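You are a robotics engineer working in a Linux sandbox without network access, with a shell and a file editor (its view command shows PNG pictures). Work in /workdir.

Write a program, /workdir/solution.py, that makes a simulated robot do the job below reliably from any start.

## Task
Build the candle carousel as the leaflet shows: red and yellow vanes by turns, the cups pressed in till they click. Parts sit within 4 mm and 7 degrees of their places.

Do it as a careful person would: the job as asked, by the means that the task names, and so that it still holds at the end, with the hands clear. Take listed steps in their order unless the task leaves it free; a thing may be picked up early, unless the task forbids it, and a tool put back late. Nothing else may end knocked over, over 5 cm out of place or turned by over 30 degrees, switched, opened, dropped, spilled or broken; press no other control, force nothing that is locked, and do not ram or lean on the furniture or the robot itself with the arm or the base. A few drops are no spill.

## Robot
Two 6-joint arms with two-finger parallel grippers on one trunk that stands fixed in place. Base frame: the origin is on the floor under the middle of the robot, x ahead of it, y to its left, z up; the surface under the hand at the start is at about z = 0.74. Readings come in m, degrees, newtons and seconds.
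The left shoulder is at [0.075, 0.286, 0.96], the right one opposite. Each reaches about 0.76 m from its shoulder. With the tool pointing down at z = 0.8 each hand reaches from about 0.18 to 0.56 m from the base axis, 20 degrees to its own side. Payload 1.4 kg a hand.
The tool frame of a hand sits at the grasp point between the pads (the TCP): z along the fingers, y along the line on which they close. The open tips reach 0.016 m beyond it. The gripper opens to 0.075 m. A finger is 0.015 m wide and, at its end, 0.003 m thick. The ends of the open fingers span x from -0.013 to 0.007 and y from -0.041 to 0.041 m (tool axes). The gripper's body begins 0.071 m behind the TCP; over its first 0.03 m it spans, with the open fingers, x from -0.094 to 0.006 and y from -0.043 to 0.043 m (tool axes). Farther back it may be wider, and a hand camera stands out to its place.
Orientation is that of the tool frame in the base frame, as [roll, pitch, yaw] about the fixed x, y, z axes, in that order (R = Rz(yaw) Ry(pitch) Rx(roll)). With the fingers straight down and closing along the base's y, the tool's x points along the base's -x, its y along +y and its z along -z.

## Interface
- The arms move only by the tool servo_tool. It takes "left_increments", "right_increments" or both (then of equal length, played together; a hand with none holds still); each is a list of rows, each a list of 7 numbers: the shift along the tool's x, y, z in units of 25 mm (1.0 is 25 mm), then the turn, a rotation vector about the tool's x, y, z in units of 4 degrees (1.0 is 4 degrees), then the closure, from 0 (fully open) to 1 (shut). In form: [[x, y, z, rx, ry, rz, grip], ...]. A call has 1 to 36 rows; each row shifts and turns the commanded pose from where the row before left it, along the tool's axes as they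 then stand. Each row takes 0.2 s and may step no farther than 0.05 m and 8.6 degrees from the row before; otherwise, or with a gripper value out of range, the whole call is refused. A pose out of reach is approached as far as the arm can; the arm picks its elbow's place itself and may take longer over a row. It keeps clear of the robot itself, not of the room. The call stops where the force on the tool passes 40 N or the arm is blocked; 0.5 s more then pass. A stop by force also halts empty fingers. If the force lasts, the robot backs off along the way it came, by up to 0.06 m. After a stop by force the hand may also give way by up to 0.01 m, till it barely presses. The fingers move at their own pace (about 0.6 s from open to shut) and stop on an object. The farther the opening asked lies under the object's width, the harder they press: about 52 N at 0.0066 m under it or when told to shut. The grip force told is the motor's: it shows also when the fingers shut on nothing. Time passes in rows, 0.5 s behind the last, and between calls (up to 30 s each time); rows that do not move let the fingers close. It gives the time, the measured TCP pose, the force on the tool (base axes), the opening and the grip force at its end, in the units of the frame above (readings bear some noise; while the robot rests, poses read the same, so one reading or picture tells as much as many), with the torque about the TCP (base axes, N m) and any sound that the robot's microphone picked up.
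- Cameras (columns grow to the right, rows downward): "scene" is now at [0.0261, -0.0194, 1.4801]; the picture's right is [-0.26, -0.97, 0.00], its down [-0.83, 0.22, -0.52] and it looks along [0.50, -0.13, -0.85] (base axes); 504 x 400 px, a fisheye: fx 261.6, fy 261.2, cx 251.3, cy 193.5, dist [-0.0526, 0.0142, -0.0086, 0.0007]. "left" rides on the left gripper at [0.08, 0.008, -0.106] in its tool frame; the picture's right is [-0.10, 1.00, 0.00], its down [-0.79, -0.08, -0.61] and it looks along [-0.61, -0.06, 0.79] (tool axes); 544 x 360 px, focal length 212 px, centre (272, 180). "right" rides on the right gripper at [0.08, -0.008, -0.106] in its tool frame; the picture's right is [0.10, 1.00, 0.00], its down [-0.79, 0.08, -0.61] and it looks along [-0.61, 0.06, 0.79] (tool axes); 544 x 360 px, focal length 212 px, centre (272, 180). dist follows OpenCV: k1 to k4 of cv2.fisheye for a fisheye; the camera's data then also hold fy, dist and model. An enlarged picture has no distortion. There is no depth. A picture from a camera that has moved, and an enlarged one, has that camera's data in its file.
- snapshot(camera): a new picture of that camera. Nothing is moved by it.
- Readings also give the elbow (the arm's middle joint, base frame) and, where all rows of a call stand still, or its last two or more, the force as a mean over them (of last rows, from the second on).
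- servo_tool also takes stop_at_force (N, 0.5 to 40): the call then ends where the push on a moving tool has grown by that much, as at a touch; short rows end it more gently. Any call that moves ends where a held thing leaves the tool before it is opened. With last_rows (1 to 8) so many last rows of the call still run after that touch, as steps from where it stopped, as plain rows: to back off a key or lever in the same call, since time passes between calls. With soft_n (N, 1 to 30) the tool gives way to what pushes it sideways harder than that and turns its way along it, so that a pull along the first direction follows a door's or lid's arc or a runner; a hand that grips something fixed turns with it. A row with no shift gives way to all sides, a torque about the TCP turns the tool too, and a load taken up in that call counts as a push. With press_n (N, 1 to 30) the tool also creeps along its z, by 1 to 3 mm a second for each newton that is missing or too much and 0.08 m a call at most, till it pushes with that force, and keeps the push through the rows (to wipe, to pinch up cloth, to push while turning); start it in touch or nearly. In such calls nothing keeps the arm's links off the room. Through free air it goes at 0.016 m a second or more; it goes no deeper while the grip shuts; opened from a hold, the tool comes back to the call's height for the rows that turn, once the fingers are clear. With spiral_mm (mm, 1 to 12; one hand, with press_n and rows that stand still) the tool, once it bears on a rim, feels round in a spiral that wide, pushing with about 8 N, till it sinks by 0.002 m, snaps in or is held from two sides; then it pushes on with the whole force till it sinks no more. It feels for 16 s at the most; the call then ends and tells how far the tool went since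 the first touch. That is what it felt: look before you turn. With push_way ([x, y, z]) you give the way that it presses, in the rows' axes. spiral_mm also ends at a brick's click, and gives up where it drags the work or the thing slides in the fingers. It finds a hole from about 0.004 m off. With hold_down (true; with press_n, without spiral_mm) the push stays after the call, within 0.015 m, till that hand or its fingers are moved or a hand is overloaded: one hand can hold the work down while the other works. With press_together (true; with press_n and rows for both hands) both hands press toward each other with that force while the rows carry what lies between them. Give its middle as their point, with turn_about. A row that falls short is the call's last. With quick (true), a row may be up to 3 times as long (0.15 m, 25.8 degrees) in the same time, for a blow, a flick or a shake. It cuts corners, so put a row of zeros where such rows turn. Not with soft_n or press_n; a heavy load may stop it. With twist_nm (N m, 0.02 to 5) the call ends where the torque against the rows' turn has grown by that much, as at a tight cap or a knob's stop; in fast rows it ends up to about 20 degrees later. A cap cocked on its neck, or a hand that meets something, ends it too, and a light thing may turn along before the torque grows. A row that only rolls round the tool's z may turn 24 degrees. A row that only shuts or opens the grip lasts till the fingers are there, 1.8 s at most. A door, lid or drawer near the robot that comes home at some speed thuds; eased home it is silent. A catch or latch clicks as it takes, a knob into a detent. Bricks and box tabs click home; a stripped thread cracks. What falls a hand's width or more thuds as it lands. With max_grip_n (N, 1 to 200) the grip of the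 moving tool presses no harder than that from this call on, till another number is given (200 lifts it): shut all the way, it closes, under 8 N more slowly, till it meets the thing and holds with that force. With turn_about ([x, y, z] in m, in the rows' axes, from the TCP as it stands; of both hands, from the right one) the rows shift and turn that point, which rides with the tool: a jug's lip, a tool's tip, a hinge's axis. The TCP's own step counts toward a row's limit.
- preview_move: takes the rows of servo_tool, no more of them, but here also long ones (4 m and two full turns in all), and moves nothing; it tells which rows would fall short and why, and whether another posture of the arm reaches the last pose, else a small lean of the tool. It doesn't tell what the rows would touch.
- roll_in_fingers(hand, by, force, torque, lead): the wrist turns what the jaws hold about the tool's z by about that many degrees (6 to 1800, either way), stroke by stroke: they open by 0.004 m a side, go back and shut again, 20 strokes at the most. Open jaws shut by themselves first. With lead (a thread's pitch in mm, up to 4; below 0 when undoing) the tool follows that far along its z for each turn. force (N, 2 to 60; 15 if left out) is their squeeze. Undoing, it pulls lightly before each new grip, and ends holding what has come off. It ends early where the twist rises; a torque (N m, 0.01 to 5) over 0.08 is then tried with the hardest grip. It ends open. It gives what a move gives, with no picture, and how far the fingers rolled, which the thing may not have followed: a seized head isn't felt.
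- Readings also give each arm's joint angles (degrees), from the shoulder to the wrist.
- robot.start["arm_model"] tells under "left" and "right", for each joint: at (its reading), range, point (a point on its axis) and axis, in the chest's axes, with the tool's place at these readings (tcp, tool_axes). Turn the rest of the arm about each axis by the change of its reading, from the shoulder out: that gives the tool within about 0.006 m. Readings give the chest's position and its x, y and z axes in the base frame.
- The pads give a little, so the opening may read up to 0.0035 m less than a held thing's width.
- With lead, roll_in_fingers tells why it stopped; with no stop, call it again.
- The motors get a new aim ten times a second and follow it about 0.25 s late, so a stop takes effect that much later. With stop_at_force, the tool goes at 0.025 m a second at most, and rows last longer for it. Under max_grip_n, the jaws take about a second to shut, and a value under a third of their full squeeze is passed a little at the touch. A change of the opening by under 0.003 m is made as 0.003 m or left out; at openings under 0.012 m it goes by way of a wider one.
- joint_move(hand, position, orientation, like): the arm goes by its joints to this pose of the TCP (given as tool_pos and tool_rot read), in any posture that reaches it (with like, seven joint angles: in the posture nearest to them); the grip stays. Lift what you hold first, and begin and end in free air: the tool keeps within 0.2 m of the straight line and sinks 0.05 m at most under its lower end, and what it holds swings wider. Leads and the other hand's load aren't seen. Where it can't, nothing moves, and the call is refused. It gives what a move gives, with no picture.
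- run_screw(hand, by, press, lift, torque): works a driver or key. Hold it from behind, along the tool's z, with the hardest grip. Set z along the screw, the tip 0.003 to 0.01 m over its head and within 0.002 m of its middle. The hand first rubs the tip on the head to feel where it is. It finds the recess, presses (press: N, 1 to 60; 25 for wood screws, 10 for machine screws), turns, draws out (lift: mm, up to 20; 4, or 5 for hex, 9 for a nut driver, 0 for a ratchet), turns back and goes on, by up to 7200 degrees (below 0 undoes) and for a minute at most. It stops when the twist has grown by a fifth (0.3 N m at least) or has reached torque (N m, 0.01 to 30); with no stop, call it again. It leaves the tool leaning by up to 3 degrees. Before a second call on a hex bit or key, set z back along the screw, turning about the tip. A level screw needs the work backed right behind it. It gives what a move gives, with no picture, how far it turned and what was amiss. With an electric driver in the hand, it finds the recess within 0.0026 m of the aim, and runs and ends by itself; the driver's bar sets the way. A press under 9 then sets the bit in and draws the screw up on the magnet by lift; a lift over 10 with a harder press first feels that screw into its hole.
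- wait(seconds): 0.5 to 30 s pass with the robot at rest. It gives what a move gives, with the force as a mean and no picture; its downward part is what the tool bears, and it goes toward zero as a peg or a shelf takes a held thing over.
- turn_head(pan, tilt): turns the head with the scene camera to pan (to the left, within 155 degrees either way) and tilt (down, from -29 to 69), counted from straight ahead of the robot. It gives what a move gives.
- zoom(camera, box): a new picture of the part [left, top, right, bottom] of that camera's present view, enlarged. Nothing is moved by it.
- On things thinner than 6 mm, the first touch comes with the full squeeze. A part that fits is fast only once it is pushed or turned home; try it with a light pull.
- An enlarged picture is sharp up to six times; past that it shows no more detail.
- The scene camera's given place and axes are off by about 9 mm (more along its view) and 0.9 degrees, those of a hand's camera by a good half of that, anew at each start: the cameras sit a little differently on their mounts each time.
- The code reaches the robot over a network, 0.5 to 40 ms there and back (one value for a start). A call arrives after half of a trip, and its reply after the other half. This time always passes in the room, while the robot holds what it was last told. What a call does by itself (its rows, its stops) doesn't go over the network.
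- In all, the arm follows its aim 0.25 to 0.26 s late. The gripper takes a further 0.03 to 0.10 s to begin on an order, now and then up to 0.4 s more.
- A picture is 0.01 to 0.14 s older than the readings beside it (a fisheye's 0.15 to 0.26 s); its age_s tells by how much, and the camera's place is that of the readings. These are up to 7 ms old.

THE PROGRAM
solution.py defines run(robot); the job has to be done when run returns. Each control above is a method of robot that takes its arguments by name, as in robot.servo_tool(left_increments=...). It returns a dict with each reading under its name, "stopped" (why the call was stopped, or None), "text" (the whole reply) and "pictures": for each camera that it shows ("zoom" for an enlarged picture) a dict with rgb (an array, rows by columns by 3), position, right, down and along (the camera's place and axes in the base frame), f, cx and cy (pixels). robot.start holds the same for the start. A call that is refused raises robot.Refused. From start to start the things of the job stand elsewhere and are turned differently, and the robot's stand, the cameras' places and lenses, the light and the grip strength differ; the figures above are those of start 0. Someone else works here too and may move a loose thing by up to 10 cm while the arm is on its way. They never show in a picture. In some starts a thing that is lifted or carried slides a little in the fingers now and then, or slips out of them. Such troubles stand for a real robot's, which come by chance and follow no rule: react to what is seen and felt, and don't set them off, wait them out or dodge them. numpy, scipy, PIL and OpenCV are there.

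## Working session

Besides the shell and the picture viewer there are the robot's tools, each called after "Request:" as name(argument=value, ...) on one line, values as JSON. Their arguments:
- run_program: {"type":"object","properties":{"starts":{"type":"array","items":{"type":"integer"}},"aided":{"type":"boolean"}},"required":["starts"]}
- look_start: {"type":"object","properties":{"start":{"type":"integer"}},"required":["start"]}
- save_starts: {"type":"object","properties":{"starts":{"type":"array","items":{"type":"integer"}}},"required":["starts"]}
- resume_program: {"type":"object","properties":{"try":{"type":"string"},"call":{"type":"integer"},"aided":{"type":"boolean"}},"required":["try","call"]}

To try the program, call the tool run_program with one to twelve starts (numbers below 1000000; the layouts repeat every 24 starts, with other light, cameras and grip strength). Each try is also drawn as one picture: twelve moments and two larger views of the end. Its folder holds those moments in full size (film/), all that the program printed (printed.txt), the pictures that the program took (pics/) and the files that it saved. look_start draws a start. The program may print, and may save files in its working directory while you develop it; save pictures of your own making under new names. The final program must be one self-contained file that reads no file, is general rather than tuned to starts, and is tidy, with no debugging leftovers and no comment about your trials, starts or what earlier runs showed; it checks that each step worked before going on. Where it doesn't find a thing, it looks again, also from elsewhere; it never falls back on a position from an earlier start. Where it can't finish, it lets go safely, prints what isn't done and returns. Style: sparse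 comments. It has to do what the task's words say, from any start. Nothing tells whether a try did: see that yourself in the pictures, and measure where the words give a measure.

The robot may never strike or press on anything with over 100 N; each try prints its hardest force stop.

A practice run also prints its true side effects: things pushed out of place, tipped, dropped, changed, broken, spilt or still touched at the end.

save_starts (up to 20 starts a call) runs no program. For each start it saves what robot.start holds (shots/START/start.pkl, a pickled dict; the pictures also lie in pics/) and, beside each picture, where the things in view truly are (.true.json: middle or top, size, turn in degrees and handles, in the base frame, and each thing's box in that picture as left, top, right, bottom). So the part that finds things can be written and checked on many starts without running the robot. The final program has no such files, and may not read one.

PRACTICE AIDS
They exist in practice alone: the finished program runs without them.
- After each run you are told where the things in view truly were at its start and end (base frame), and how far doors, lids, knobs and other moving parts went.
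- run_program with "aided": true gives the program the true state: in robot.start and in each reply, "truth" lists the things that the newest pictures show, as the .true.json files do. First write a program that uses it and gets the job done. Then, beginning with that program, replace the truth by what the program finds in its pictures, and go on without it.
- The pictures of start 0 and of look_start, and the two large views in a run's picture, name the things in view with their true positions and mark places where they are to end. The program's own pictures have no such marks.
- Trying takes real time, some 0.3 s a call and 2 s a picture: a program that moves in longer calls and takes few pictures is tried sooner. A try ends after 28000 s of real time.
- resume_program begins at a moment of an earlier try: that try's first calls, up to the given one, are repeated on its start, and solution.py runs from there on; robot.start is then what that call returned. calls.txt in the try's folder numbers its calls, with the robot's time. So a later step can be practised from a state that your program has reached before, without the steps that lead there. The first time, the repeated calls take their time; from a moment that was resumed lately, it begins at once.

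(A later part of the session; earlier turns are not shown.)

```bash
cd /workdir; cat src/h_find.py
```

```text
# ---------------------------------------------------------------- finding things

class Plan:
    """Pictures from one place, laid onto the level of the boards' tops."""
    CELL, LEVEL, CORNER = 0.002, TABLE_Z + 0.02, np.array([0.18, -0.66])

    def __init__(self, pictures, camera, arms=()):
        x, y = np.meshgrid(np.arange(360), np.arange(660), indexing="ij")
        self.points = np.dstack([np.dstack([x, y]) * self.CELL + self.CORNER, np.full(x.shape, self.LEVEL)])
        self.rgb, best = np.zeros(x.shape + (3,), np.float32), np.zeros(x.shape)
        for picture in pictures:
            P = apply(inv(camera @ picture.turned), self.points)
            u = picture.project(P)
            inside = np.minimum(u, picture.size - 1 - u).min(-1) * (P[..., 2] > 0)
            self.rgb[inside > best] = picture.sample(u)[inside > best]
            best = np.maximum(best, inside)
        self.pictures, self.eye, seen = pictures, camera[:3, 3], np.uint8(best > 0)
        for arm in arms:
            for centre, radius in zip(*arm.balls(arm.q, arm.opening, arm.carried())):
                if centre[2] < self.eye[2] - 0.05:
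                    scale = (self.eye[2] - self.LEVEL) / (self.eye[2] - centre[2])
                    cv2.circle(seen, self.cells(centre[None])[0].tolist(), int((radius + 0.006) * scale / self.CELL), 0, -1)
        self.seen = seen > 0

    def cells(self, P):
        P = self.eye + (P - self.eye) * (self.LEVEL - self.eye[2]) / (P[:, 2:] - self.eye[2])
        return np.int32((P[:, :2] - self.CORNER) / self.CELL)[:, ::-1].copy()

    def mask(self, paint):
        mask = (tint(paint, self.rgb) > 0.5) & self.seen
        return mask & (self.rgb.mean(-1) > {"white": 125, "paper": 125, "wood": 112}.get(paint, 0))

    def cover(self, thing, pad=0.006):
        """Where the thing shows in the plan."""
        mask = np.zeros(self.seen.shape, np.uint8)
        for solid in thing.shape.solids:
            P = apply(thing.pose, solid.vertices)
            P = P[P[:, 2] < self.eye[2] - 0.02]
            if len(P):
                cv2.fillConvexPoly(mask, cv2.convexHull(self.cells(P)), 1)
        return cv2.dilate(mask, np.ones((2 * int(pad / self.CELL) + 1,) * 2, np.uint8)) > 0

    def match(self, mask, outline, yaws):
        """The pose on the table at which an outline best fits the mask."""
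        small = cv2.resize(np.float32(mask), None, fx=0.5, fy=0.5, interpolation=cv2.INTER_AREA)
        half, best = int(np.linalg.norm(outline, axis=1).max() / self.CELL / 2) + 5, (-np.inf,)
        for yaw in yaws:
            inside = np.zeros((2 * half + 1,) * 2, np.uint8)
            corners = outline @ turn("z", yaw)[:2, :2].T / self.CELL / 2 + half
            cv2.fillConvexPoly(inside, np.int32(np.round(corners))[:, ::-1].copy(), 1)
            band = cv2.dilate(inside, np.ones((7, 7), np.uint8)) - inside
            fit = cv2.filter2D(small, -1, np.float32(inside / inside.sum() - 0.6 * band / band.sum()))
            i, j = np.unravel_index(fit.argmax(), fit.shape)
            best = max(best, (fit[i, j], i, j, yaw))
        return frame([*self.points[2 * best[1], 2 * best[2], :2], TABLE_Z]) @ turn("z", best[3])

    def patches(self, mask, area):
        """Middle and long direction of each patch of at least that many mm2, the largest first."""
        mask = cv2.morphologyEx(np.uint8(mask), cv2.MORPH_OPEN, np.ones((2, 2), np.uint8))
        mask = cv2.morphologyEx(mask, cv2.MORPH_CLOSE, np.ones((5, 5), np.uint8))
        count, labels, stats, _ = cv2.connectedComponentsWithStats(mask)
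        found = []
        for i in 1 + np.argsort(-stats[1:, 4]):
            if stats[i, 4] * (self.CELL / MM) ** 2 >= area:
                P = self.points[labels == i]
                found.append((P.mean(0), heading(np.linalg.eigh(np.cov(P[:, :2].T))[1][:, 1])))
        return found


def on_ray(eye, point, z):
    return eye + (point - eye) * (z - eye[2]) / (point[2] - eye[2])


def level_prior(mm, yaw, tilt=0.01, height=0.05):
    return spread([mm, mm, height], [tilt, tilt, yaw])


def best_fit(picture, camera, shape, starts, screens=(), reach=0.008):
    """The best of the sights that begin at these guesses."""
    sights = [Sight(picture, camera, shape, guess, screens, 110) for guess in starts]
    scale = picture.f / np.linalg.norm(apply(starts[0].pose, shape.centre) - camera.pose[:3, 3])
    for s in sights:
        snap_to(s, int(np.clip(reach * scale, 4, 140)), s.body, level=s.body.known[2, 2] > 0.1 / MM ** 2)
        adjust([s], (int(np.clip(0.004 * scale, 5, 14)),))
    sights = sorted(sights, key=lambda s: -s.gain)[:4]
    for s in sights:
        s.count = 220
        adjust([s], (int(np.clip(0.003 * scale, 5, 10)), 5, 4))
    return max(sights, key=lambda s: s.gain)


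def on_table(pose):
    return frame([*pose[:2, 3], TABLE_Z]) @ turn("z", heading(pose[:, 0]))


def tile_of(cell, plan, point):
    return min(plan.pictures, key=lambda p: np.linalg.norm(p.project(apply(inv(cell.head.pose @ p.turned), point)) - p.size / 2))


def find_flat(cell, plan, shape, others):
    """Seeks the base or a board where the others aren't; gives its pose, or None."""
    mask = plan.mask("wood")
    for thing in others:
        mask &= ~plan.cover(thing)
    if shape is BASE:
        pose, yaws = plan.match(mask | plan.mask("green"), circle(0, 0, 0.122), [0]), range(0, 120, 15)
    else:
        pose, yaws = plan.match(mask, shape.solids[0].polygon, range(-90, 90, 3)), (0, 180)
    starts = [Guess(pose @ turn("z", yaw), level_prior(15, 12, 0.8, 14)) for yaw in yaws]
    sight = best_fit(tile_of(cell, plan, pose[:3, 3]), Guess(cell.head.pose), shape, starts)
    note("flat", sight.score, sight.body.pose[:3, 3] / MM, shot=[sight])  #D
    return sight.body.pose if sight.score > 0.45 else None


def find_scenery(cell, pictures):
    """Sets the colours right and finds the base, the boards and the leaflet; they also show how the head sits."""
    head, found = cell.head, []

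    def balance(gains):
        head.gains = head.gains * gains
        for p in pictures:
            p.rgb *= np.float32(gains)
        return Plan(pictures, head.pose)

    plan = Plan(pictures, head.pose)
    plan = balance(TABLE_RGB / np.median(plan.rgb[50:300, 60:600].reshape(-1, 3), 0))
    middle = plan.match(plan.mask("wood"), circle(0, 0, 0.122), [0])[:3, 3]
    plan = balance(WOOD_RGB / np.median(plan.rgb[np.linalg.norm(plan.points - middle, axis=2) < 0.1], 0))
    for shape in (BASE, *BOARDS):
        pose = find_flat(cell, plan, shape, found)
        if pose is not None:
            found.append(Thing("base" if shape is BASE else "board", shape, pose, "scenery"))
        elif shape is BASE:
            raise Trouble("the base isn't in view")
    camera = Guess(head.pose, known_about(head.pose, head.pose[:3, 3], (6, 6, 14), 0.7))
    sights = [Sight(tile_of(cell, plan, t.middle()), camera, t.shape, Guess(t.pose, level_prior(25, 3)), count=400) for t in found]
    for sight in sights:
        sight.body.prior = on_table(sight.body.pose)
    adjust(sights, (6, 6, 4, 4))
    note("scenery", np.array([s.score for s in sights]), gap(camera.pose, head.pose) * MD, shot=sights)  #D
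    head.pose, cell.base = camera.pose, found[0]
    for thing, sight in zip(found, sights):
        thing.pose = sight.body.pose
    cell.things += found + find_leaflet(Plan(pictures, head.pose))


def follow_boards(cell, plan):
    for board in cell.named("board"):
        sight = Sight(tile_of(cell, plan, board.middle()), Guess(cell.head.pose), board.shape, Guess(board.pose, level_prior(5, 2)),
                      cell.screens(plan.eye, board.middle(), board.shape.radius, [board]))
        adjust([sight], (6, 4))
        pose = sight.body.pose
        if sight.score < 0.45:
            pose = find_flat(cell, plan, board.shape, [t for t in cell.things if t.state == "scenery" and t is not board])
        if pose is not None and np.linalg.norm(gap(pose, board.pose) * [1, 1, 0, 0, 0, 0.1]) > 0.003:
            note("board moved", sight.score, gap(pose, board.pose) * MD)  #D
            board.pose = on_table(pose)


def find_leaflet(plan):
    paper = plan.mask("paper") & (plan.points[..., 0] > 0.55) & (np.abs(plan.points[..., 1]) < 0.6)
    count, labels, stats, _ = cv2.connectedComponentsWithStats(np.uint8(paper))
    if count < 2 or stats[1:, 4].max() < 2000:
        return []
    paper = cv2.morphologyEx(np.uint8(labels == 1 + stats[1:, 4].argmax()), cv2.MORPH_CLOSE, np.ones((9, 9), np.uint8))
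    columns = np.nonzero(paper.any(0))[0]
    front = np.array([on_ray(plan.eye, p, TABLE_Z) for p in plan.points[paper.argmax(0)[columns], columns]])
    lines = [(p, unit(q - p)) for p, q in itertools.combinations(front[::8], 2)]
    on = max((np.abs(cross(front - p, way)[:, 2]) < 0.004 for p, way in lines), key=np.sum)
    a, b = front[on][[0, -1]]
    return [Thing("leaflet", LEAFLET, frame((a + b) / 2) @ turn("z", heading(b - a) - 90), "scenery", 0.002)]


def ground(cell, P):
    """How far these points are from the table and what lies flat on it."""
    supports = [t for t in cell.things if t.name in ("base", "board") or t.name == "turntable" and t.state == "set"]
    return np.min([P[..., 2] - TABLE_Z] + [t.shape.distance(apply(inv(t.pose), P)) for t in supports], 0)


def lay(cell, shape, pose, eye):
    """The pose moved along the line of sight until the shape rests on something."""
    skin = apply(pose, shape.skin(0.004))
    ray = unit(skin.mean(0) - eye)
    t = (TABLE_Z - skin[:, 2].min()) / ray[2]
    if ground(cell, skin + t * ray).min() < -0.005:
        t += 0.045 / ray[2]
        for _ in range(8):
            t += ground(cell, skin + t * ray).min()
    return shift(*(t * ray)) @ pose


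def guesses(cell, kind, eye, spot, direction):
    """The ways in which a thing of that kind could lie, with its patch of colour at the spot."""
    found = []
    for holder in cell.named("board"):
        for hole in BOARDS[holder.shape].get(kind.family, ()):
            seen = on_ray(eye, apply(holder.pose @ hole, kind.spot), spot[2])
            if np.linalg.norm(seen - spot) < 0.025:
                found.append(Guess(holder.pose @ hole, spread(1.8, 2.5), 0.12, holder))
    for i, (roll, pitch) in enumerate(kind.rests + kind.leanings):
        upright = roll in (0, 180) and kind.family != "vane"
        if kind.family == "vane":
            yaws = (direction, direction + 180)
        elif upright:
            yaws = np.arange(0, kind.period or 1, 15)
        else:
            yaws = (direction + 90, direction - 90) if kind.family == "candle" else range(0, 360, 40)
        known, favour = spread([25, 25, 8], 18), 0.0
        if i < len(kind.rests):
            known, favour = (level_prior(20, 15, 0.5, 2), 0.08) if upright else (level_prior(20, 18, 2.5, 2), 0.04)
        for yaw in yaws:
            pose = frame(spot) @ turn("z", yaw) @ turn("y", pitch) @ turn("x", roll) @ frame(-kind.spot)
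            found.append(Guess(lay(cell, kind.shape, pose, eye), known, favour))
    return found


def outline_points(centre, radius):
    return box_around(centre, 0.75 * radius + 0.012)


def explain(cell, picture, camera, kind, starts, eye, but=()):
    """The sight that best explains the picture; while that is poor, guesses are varied at random."""
    middle = apply(starts[0].pose, kind.shape.centre)
    screens = cell.screens(camera.pose[:3, 3], middle, kind.shape.radius + 0.02, but)
    sight = best_fit(picture, camera, kind.shape, starts, screens)
    for _ in range(3):
        if 0.25 < sight.score < (0.72 if kind.family == "vane" else 0.58):
            varied = []
            for i in range(36):
                pose = (starts[cell.random.integers(len(starts))].prior if i % 2 else sight.body.pose) @ frame(kind.spot)
                pose = nudge(pose, cell.random.normal(size=6) * [0.005, 0.005, 0, 0.2, 0.2, 0.2]) @ frame(-kind.spot)
                varied.append(Guess(lay(cell, kind.shape, pose, eye), spread([25, 25, 8], 18)))
            sight = max(sight, best_fit(picture, camera, kind.shape, varied, screens, 0.012), key=lambda s: s.gain)
    return sight


def identify(cell, viewer, kind, spot, direction, pictures):
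    """The thing of that kind that best explains the viewer's picture at the spot, and how well."""
    camera = Guess(viewer.camera())
    eye = camera.pose[:3, 3]
    starts = guesses(cell, kind, eye, spot, direction)
    region = outline_points(np.mean([apply(g.pose, kind.shape.centre) for g in starts[:2]], 0), kind.shape.radius)
    picture = next((p for p in pictures if p.holds(p.project(apply(inv(camera.pose @ p.turned), region))).all()), None)
    if picture is None:
        picture = viewer.picture(region)
        pictures.append(picture)
    sight = explain(cell, picture, camera, kind, starts, eye)
    thing = Thing(kind.name, kind.shape, sight.body.pose)
    thing.holder = sight.body.holder
    if not thing.holder:
        thing.pose = lay(cell, kind.shape, thing.pose, eye)
    thing.sight = sight  #D
    return thing, sight.score + sight.body.favour


def search(cell, viewer, plan):
    """Looks for the parts whose places aren't known."""
    pictures = []
    table = (np.abs(plan.points[..., 1]) < 0.63) & (plan.points[..., 0] < 0.86)
    for name in ("turntable", "red vane", "pumpkin", "yellow vane", "candle", "cup", "hub"):
        kind = KINDS[name]
        missing = kind.count - len(cell.named(name))
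        if not missing:
            continue
        mask = plan.mask(kind.paint) & table
        for thing in cell.things:
            if thing.name == "leaflet" or thing.kind and thing.kind.paint in RIVALS[kind.paint] or name == "hub":
                mask &= ~plan.cover(thing, 0.0 if thing.name == "leaflet" else 0.004)
        found = []
        for spot, direction in plan.patches(mask, kind.area)[:missing + 4]:
            if sum(score > 0.62 for _, score in found) < missing:
                found.append(identify(cell, viewer, kind, spot, direction, pictures))
        for thing, score in sorted(found, key=lambda f: -f[1]):
            apart = all(np.linalg.norm(t.middle() - thing.middle()) > 0.018 for t in cell.named(name))
            if score > 0.45 and apart and len(cell.named(name)) < kind.count:
                cell.things.append(thing)


RIVALS = {"green": (), "red": ("red",), "orange": ("orange",), "yellow": ("yellow",), "white": ("white",), "wood": (),
          "brass": ("brass", "yellow", "orange", "green")}


def refit(cell, picture, thing, known, yaws=(0,)):
    """Fits a part of the carousel, with what is stuck in it, starting from each of the turns; gives the sights."""
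    camera, tried = Guess(cell.head.camera()), []
    parts = [(thing, np.eye(4))] + [(t, t.seat) for t in cell.children(thing) if t.kind.count > 1]
    parts += [(t, seat @ t.seat) for part, seat in parts[1:] for t in cell.children(part)]
    for yaw in yaws:
        body = Guess(thing.pose @ turn("z", yaw), known)
        sights = []
        for part, seat in parts:
            screens = cell.screens(camera.pose[:3, 3], part.middle(), part.shape.radius, [p for p, _ in parts] if yaw else [part])
            sights.append(Sight(picture, camera, part.shape, body, screens, 300 if part is thing else 110, seat))
        if thing is cell.base:
            snap_to(sights[0], 40, body, level=True)
        adjust(sights, (9, 5, 4))
        tried.append(sights)
    best = max(tried, key=lambda sights: sum(s.gain for s in sights))
    thing.pose = best[0].body.pose
    cell.settle([thing])
    return {part: sight for (part, _), sight in zip(parts, best)}


def follow_carousel(cell, plan):
    """Finds where the base now stands and how the turntable and the hub are turned; forgets parts that have left them.
    Gives the picture of it."""
    base = cell.base

    def look():
        heights = (0, 0.24 if cell.named("turntable", "set") else 0.1)
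        return cell.head.picture(np.vstack([apply(base.pose, np.c_[circle(0, 0, 0.135), np.full(24, z)]) for z in heights]))

    for thing in cell.things:
        if thing.state == "set":
            thing.seat = thing.socket.resting(thing)
    base.pose, picture = on_table(base.pose), look()
    cell.settle([base])
    sights = refit(cell, picture, base, level_prior(10, 4))
    if sights[base].score < 0.5:
        pose = find_flat(cell, plan, BASE, cell.named("board"))
        if pose is None:
            raise Trouble("the base isn't in view")
        base.pose = on_table(pose)
        cell.settle([base])
        picture = look()
        sights = refit(cell, picture, base, level_prior(10, 6), range(0, 360, 15))
    rotors = cell.named("turntable", "set") + cell.named("hub", "set")
    for rotor, yaw in [(rotor, heading(rotor.pose[:, 0])) for rotor in rotors]:
        rotor.pose = rotor.pose @ turn("z", yaw - heading(rotor.pose[:, 0]))
        cell.settle([rotor])
        for yaws in (0, -10, 10, -20, 20), range(0, 360, 10):
            seen = refit(cell, picture, rotor, spread([1, 1, 0.5], [0.3, 0.3, 8]), yaws)
            if all(s.score > 0.4 for s in seen.values() if len(s.points) > 20):
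                break
        sights.update(seen)
    note("carousel", np.array([s.score for s in sights.values()]), base.pose[:2, 3], [round(heading(t.pose[:, 0]), 1) for t in cell.things if t.name in ("base", "turntable", "hub") and t.state != "loose"], shot=sights.values())  #D
    for thing, sight in sights.items():
        best = max(s.score for t, s in sights.items() if thing in (t, t.parent))
        if thing.name not in ("base", "cup") and best < 0.22 and len(sight.points) > 0.5 * sight.unscreened > 10:
            note("gone", thing.name, sight.score)  #D
            cell.forget(thing)
    return picture


def find_seated(cell, picture):
    """Looks in the empty places for parts that are missing; a cup is in its place only once it has clicked."""
    camera = Guess(cell.head.camera())
    for kind in KINDS.values():
        for socket in free_sockets(cell, kind):
            if kind.name != "cup" and len(cell.named(kind.name)) < kind.count:
                thing = Thing(kind.name, kind.shape, socket.pose())
                starts = [Guess(socket.parent.pose @ socket.resting(thing) @ turn("z", yaw), spread(1, [1.5, 1.5, 3]))
                          for yaw in range(0, kind.period or 1, 6)]
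                screens = cell.screens(camera.pose[:3, 3], thing.middle(), kind.shape.radius)
                sight = best_fit(picture, camera, kind.shape, starts, screens, 0.002)
                note("seated?", kind.name, sight.score, len(sight.points))  #D
                if sight.score > 0.52 and len(sight.points) > 40:
                    thing.pose = sight.body.pose
                    socket.receive(thing)
                    cell.things.append(thing)


def review(cell):
    """With the hands out of the way, looks over the table; loose things whose place looks different are sought anew."""
    for arm in sorted(cell.arms, key=lambda arm: arm.load is not None):
        cell.park(arm)
    head = cell.head = cell.head or Head(cell)
    tiles = [head.picture(box_around([0.52, y, 0.76], [0.29, 0.24, 0])) for y in (0.4, 0, -0.4)]
    first = not cell.base
    if first:
        find_scenery(cell, tiles)
    plan = Plan(tiles, head.pose, [arm for arm in cell.arms if arm.load])
    if not first:
        follow_boards(cell, plan)
        carousel = follow_carousel(cell, plan)
    look = cv2.blur(plan.rgb, (3, 3))
    for thing in cell.named("", "loose"):
        if thing.look and plan.seen[thing.look[0]].mean() > 0.95:
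            if (np.abs(look[thing.look[0]] - thing.look[1]).max(-1) > 22).mean() > 0.12:
                note("changed", thing.name)  #D
                cell.forget(thing)
    if not first:
        find_seated(cell, carousel)
    search(cell, head, plan)
    for thing in cell.named("", "loose"):
        patch = np.nonzero(plan.cover(thing, 0.002))
        if len(patch[0]) and plan.seen[patch].mean() > 0.95:
            thing.look = patch, look[patch]
```

```bash
cd /workdir; cat src/i_look.py
```

```text
# ---------------------------------------------------------------- looking from the hands

def outlooks(arm, point, distances, leans=(-10, 75), count=300, jitter=0.15):
    """Joint angles, picked at random, at which the hand's camera looks at the point."""
    random, poses = arm.cell.random, []
    facing = heading(point - arm.model.root[:3, 3])
    for _ in range(count):
        T = leaning(facing + random.uniform(-55, 55), random.uniform(*leans), random.uniform(-1, 1) ** 3 * 200)
        ahead = unit([*random.uniform(-jitter, jitter, 2), 1]) * random.uniform(*distances)
        poses.append(shift(*(point - apply(T @ arm.mount, ahead))) @ T)
    q = arm.model.joints_for(np.array(poses))
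    return q[arm.model.room(q) > 8]


def telling_views(arm, point, count):
    """Views of the base that tell the most about the arm."""
    q = outlooks(arm, point, (0.2, 0.3), (-15, 50), 900)
    tools = arm.model.true_pose(q)
    q = q[(tools[:, 2, 3] > TABLE_Z + 0.12) & ((tools @ arm.mount)[:, 2, 2] < -0.55)]
    q = q[arm.clearance(q, FULL_OPENING) >= FAR][:70]
    models, doubt, views = [arm.model.linearised(x, arm.mount)[1:] for x in q], arm.model.doubt, []
    for _ in range(count):
        best = int(np.argmax([np.linalg.slogdet(H @ doubt @ H.T + play)[1] for H, play in models]))
        H, play = models[best]
        doubt = doubt - doubt @ H.T @ np.linalg.solve(H @ doubt @ H.T + play, H @ doubt)
        views.append(q[best])
    return sorted(views, key=lambda x: x[5])


def seat_camera(arm, shots):
    """Finds the camera's place on the hand from the fingers in its pictures."""
    camera = Guess(arm.told_mount, spread(6, 0.4))
    sights = [Sight(picture, camera, fingers(opening), Guess(np.eye(4))) for picture, _, opening in shots]
    snap_to(sights[0], 24, camera)
    adjust(sights, (16, 10, 6, 4))
    if np.median([s.score for s in sights]) < 0.6:
        raise Trouble(f"the {arm.hand} camera doesn't show its fingers")
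    arm.mount = camera.pose


def sight_base(cell, arm, picture, q, opening):
    """Fits the hand's camera to the base, and lets the arm's model learn from that."""
    sights = []
    for roll in (0, -4, 4):
        camera = arm.model.expect(q, arm.mount)
        screens = [Thing("fingers", fingers(opening, True), camera.pose @ inv(arm.mount))]
        camera.pose = camera.pose @ turn("z", roll)
        sight = Sight(picture, camera, BASE, Guess(cell.base.pose), screens, 400)
        for reach, reaches in ((48, (12,)), (8, (8, 5, 4))):
            snap_to(sight, reach, camera)
            adjust([sight], reaches)
            screens[0].pose = camera.pose @ inv(arm.mount)
        sights.append(sight)
    sight = max(sights, key=lambda s: s.score)
    if sight.score > 0.5:
        arm.model.learn(q, arm.mount, sight.camera)
    return sight


def view_base(cell, arm):
    """Learns where the hand and its camera truly are, first from one high view of the base, then from several."""
    shots, top = [], apply(cell.base.pose, [0, 0, 20 * MM])
    way = unit((top - arm.model.root[:3, 3]) * [1, 1, 0])
    first = arm.model.joints_for(frame(arm.model.root[:3, 3] * [1, 1, 0] + 0.33 * way + 1.0 * UP) @ leaning(heading(way), 0))
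    for count in (1, 6):
        for i, q in enumerate(telling_views(arm, top, count) if shots else [first]):
            arm.asked = (0.075, 0.045, 0.02)[i % 3]
            arm.travel(q, 0.035)
            cell.call("wait", seconds=0.5)
            shots.append((Picture(cell.robot.snapshot(camera=arm.hand)["pictures"][arm.hand]), arm.q, arm.opening))
        arm.asked = FULL_OPENING
        seat_camera(arm, shots)
        arm.model.forget()
        sights = [s for s in (sight_base(cell, arm, *shot) for shot in shots) if s.score > 0.5]
        if len(sights) < 0.6 * len(shots):
            return False
    spots = np.c_[circle(0, 0, 0.06), np.full(24, 20 * MM)]
    wood = np.vstack([s.picture.sample(s.picture.project(apply(s.relative(), spots))[None])[0] for s in sights])
    arm.gains = WOOD_RGB / np.median(wood, 0)
    return True


def calibrate(cell, arm):
    """Views the base till it has stood still all the while."""
    for _ in range(4):
        before, seen = cell.base.pose, view_base(cell, arm)
        review(cell)
        if seen and np.linalg.norm(gap(cell.base.pose, before) * [1, 1, 1, 0.1, 0.1, 0.1]) < 0.002:
            return
        arm.model.forget()
    raise Trouble(f"the {arm.hand} camera doesn't show the base")


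def known_about(T, origin, mm, degrees):
    """Information on a pose at `origin` that is uncertain by so much along and about the axes of T."""
    A = np.kron(np.eye(2), T[:3, :3])
    A[:3, 3:] = -skew(origin - T[:3, 3]) @ T[:3, :3]
    return np.linalg.inv(A @ np.linalg.inv(spread(mm, degrees)) @ A.T)


def in_fingers(arm, looseness=1.0):
    return known_about(arm.pose(), arm.load.pose[:3, 3], (2 * looseness, 0.7, 2 * looseness), (2.5, 4 * looseness, 2.5))


def standing(thing, height=1.5):
    """What is known of a thing that isn't in a hand."""
    if thing.state != "loose":
        return spread([3, 3, height], [0.6, 0.6, 4])
    if angle(thing.pose[:3, 2], UP) < 5:
        return spread([6, 6, 1.2], [1.5, 1.5, 8])
    return known_about(frame(thing.middle()), thing.pose[:3, 3], [6, 6, 2], 6)


def whole_of(thing, margin=0.014):
    return apply(thing.pose, box_around(thing.shape.centre, thing.shape.half + margin))


def observe(cell, viewers, known, focus):
    """Fits things to new pictures of the focus, trusting the first camera's place; gives each thing's score.
    While the fit is poor it searches farther, and tries a load as turned between the pads."""
    pictures = [viewer.picture(focus) for viewer in viewers]
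    keep("observe", cell, viewers, known, focus, pictures)  #D
    before = [t.pose for t in known]  #D
    tilts = (-14, 14, -30, 30, -52, 52) if any(thing.state == "held" for thing in known) else ()
    best, scores = None, [0]
    for reach, tilt in [(0, 0), (5, 0), (12, 0)] + [(15, tilt) for tilt in tilts]:
        if min(scores) < (0.5 if tilt else 0.58):
            sights = fit_together(cell, viewers, pictures, known, reach * MM, tilt)
            merit = sum(s.gain - (0.05 * bool(reach) + 0.03 * bool(tilt)) * len(s.points) * s.spacing for s in sights)
            if not best or merit > best[0]:
                counts, marks = np.array([(len(s.points), s.score) for s in sights]).T.reshape(2, len(viewers), -1)
                best, scores = (merit, sights), (counts * marks).sum(0) / (counts.sum(0) + 15)
                how = reach, tilt, marks, counts  #D
    for thing, sight in zip(known, best[1]):
        thing.pose = sight.body.pose
    cell.settle(known)
    note("observe", [t.name for t in known], scores, *how, *[gap(t.pose, b) * MD for t, b in zip(known, before)], "cam", gap(best[1][-1].camera.pose, best[1][-1].camera.prior) * MD, shot=best[1])  #D
    return scores


def fit_together(cell, viewers, pictures, known, reach, tilt):
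    """Sights of each thing in each picture, fitted after a search for shifts of up to `reach`."""
    tilted = {arm.load: arm.pose() @ turn("y", tilt) @ arm.hold for arm in cell.arms if arm.load}
    bodies = {thing: Guess(tilted.get(thing, thing.pose), information) for thing, information in known.items()}
    sights, riders = [], []
    for viewer, picture in zip(viewers, pictures):
        camera = Guess(viewer.camera(), spread(2, 0.3) if sights else None)
        eye = camera.pose[:3, 3]
        for i, (thing, body) in enumerate(bodies.items()):
            screens = cell.screens(eye, thing.middle(), thing.shape.radius, [thing])
            sights.append(Sight(picture, camera, thing.shape, body, screens, 300))
            own = thing is viewer.load
            landmark = camera.known is not None and not i and (own or thing.state != "held")
            if reach and not (own and tilt and not landmark):
                pixels = min(reach, 5 * MM if own else reach) * picture.f / np.linalg.norm(thing.middle() - eye)
                snap_to(sights[-1], int(np.clip(pixels, 4, 120)), camera if landmark else body)
            riders += [Sight(picture, camera, t.shape, body, cell.screens(eye, t.middle(), t.shape.radius, [t]), 110, t.seat)
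                       for t in cell.children(thing) if t not in known and t.name in ("pumpkin", "cup")]
    adjust(sights + riders, (12, 8, 5, 4))
    return sights


def look_closer(cell, arm, thing):
    """Finds from the hand how a loose thing truly lies."""
    picture, camera, eye = arm.picture(whole_of(thing, 0.02)), Guess(arm.camera()), cell.head.camera()[:3, 3]
    keep("closer", cell, arm, thing, picture)  #D
    screens, sights = cell.screens(camera.pose[:3, 3], thing.middle(), thing.shape.radius, [thing]), []
    for reach in (0.008, 0.016, 0.03):
        if not sights or sights[0].score < 0.6:
            sights.append(best_fit(picture, camera, thing.shape, [Guess(thing.pose, standing(thing), 0.12, thing.holder)], screens, reach))
    sight = max(sights, key=lambda s: s.gain)
    if sight.score < 0.6:
        others = guesses(cell, thing.kind, eye, apply(thing.pose, thing.kind.spot), heading(thing.pose[:, 0]))
        sight = max(sight, explain(cell, picture, camera, thing.kind, others, eye, [thing]), key=lambda s: s.gain)
    note("closer", thing.name, sight.score, gap(sight.body.pose, thing.pose) * MD, shot=[sight])  #D
    if sight.score < 0.4:
        cell.forget(thing)
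        raise Trouble(f"the {thing.name} isn't where it was")
    thing.pose, thing.holder = sight.body.pose, sight.body.holder


def look_at_load(cell, arm):
    """Finds how the thing lies in the fingers, which hide too much of it for the hand's camera alone."""
    thing = arm.load
    if not arm.holding() or observe(cell, [arm, cell.head], {thing: in_fingers(arm)}, whole_of(thing, 0.02))[0] < 0.2:
        raise Trouble(f"the {thing.name} isn't in the fingers")


def look_around(cell, kind):
    """Seeks missing parts with the hands' cameras, from places that see past the carousel."""
    for x, y in ((0.6, 0.1), (0.45, 0.35), (0.62, 0.3), (0.4, 0.05)):
        for arm in cell.arms:
            q = outlooks(arm, np.array([x, y * arm.side, TABLE_Z]), (0.3, 0.42), (-10, 45))
            q = q[(arm.model.true_pose(q) @ arm.mount)[:, 2, 2] < -0.7]
            q = q[arm.clearance(q, FULL_OPENING, mate=False) >= FAR] if len(q) else q
            if len(q) and not arm.load:
                cell.park(cell.other(arm))
                arm.asked = FULL_OPENING
                arm.travel(q[np.argmin(arm.sweep(q - arm.q))])
                cell.call("wait", seconds=0.5)
                picture = Picture(cell.robot.snapshot(camera=arm.hand)["pictures"][arm.hand], arm.gains)
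                search(cell, arm, Plan([picture], arm.camera()))
                if cell.named(kind.name, "loose"):
                    return


def in_sight(cell, eye, points, but=(), more=()):
    """The share of the points that nothing hides from the eye."""
    hidden = np.zeros(len(points), bool)
    for t in [*cell.screens(eye, points.mean(0), 0.03, but), *more]:
        back = inv(t.pose)
        hidden |= t.shape.blocks(apply(back, eye), apply(back, points), 2 * MM, -0.4 * MM)
    return 1 - hidden.mean()


def post_lookout(cell, arm, points, but):
    """Sends the idle hand to where it sees the points across the working hand's line of sight."""
    idle, middle = cell.other(arm), points.mean(0)
    q = outlooks(idle, middle, (0.2, 0.46), (0, 75), 1100)
    eyes = (idle.model.true_pose(q) @ idle.mount)[:, :3, 3]
    rays = unit(eyes - middle)
    costs = (np.abs(rays @ unit(arm.camera()[:3, 3] - middle)) + 2 * np.maximum(0.4 - rays[:, 2], 0)
             + 1.5 * np.linalg.norm(eyes - middle, axis=1) + 0.2 * idle.sweep(q - idle.q))
    clear = np.nonzero(idle.clearance(q, FULL_OPENING) > 0.028)[0] if len(q) else []
    best = sorted(clear, key=lambda i: costs[i])[:25]
    own = fingers(FULL_OPENING, True)
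    best.sort(key=lambda i: costs[i] - 3 * in_sight(cell, eyes[i], points, but, [Thing("fingers", own, idle.model.true_pose(q[i]))]))
    idle.asked = FULL_OPENING
    for i in best[:3]:
        if idle.plan(q[i], 0.022) is not None:
            idle.travel(q[i])
            cell.call("wait", seconds=0.5)
            return idle
    return cell.head
```

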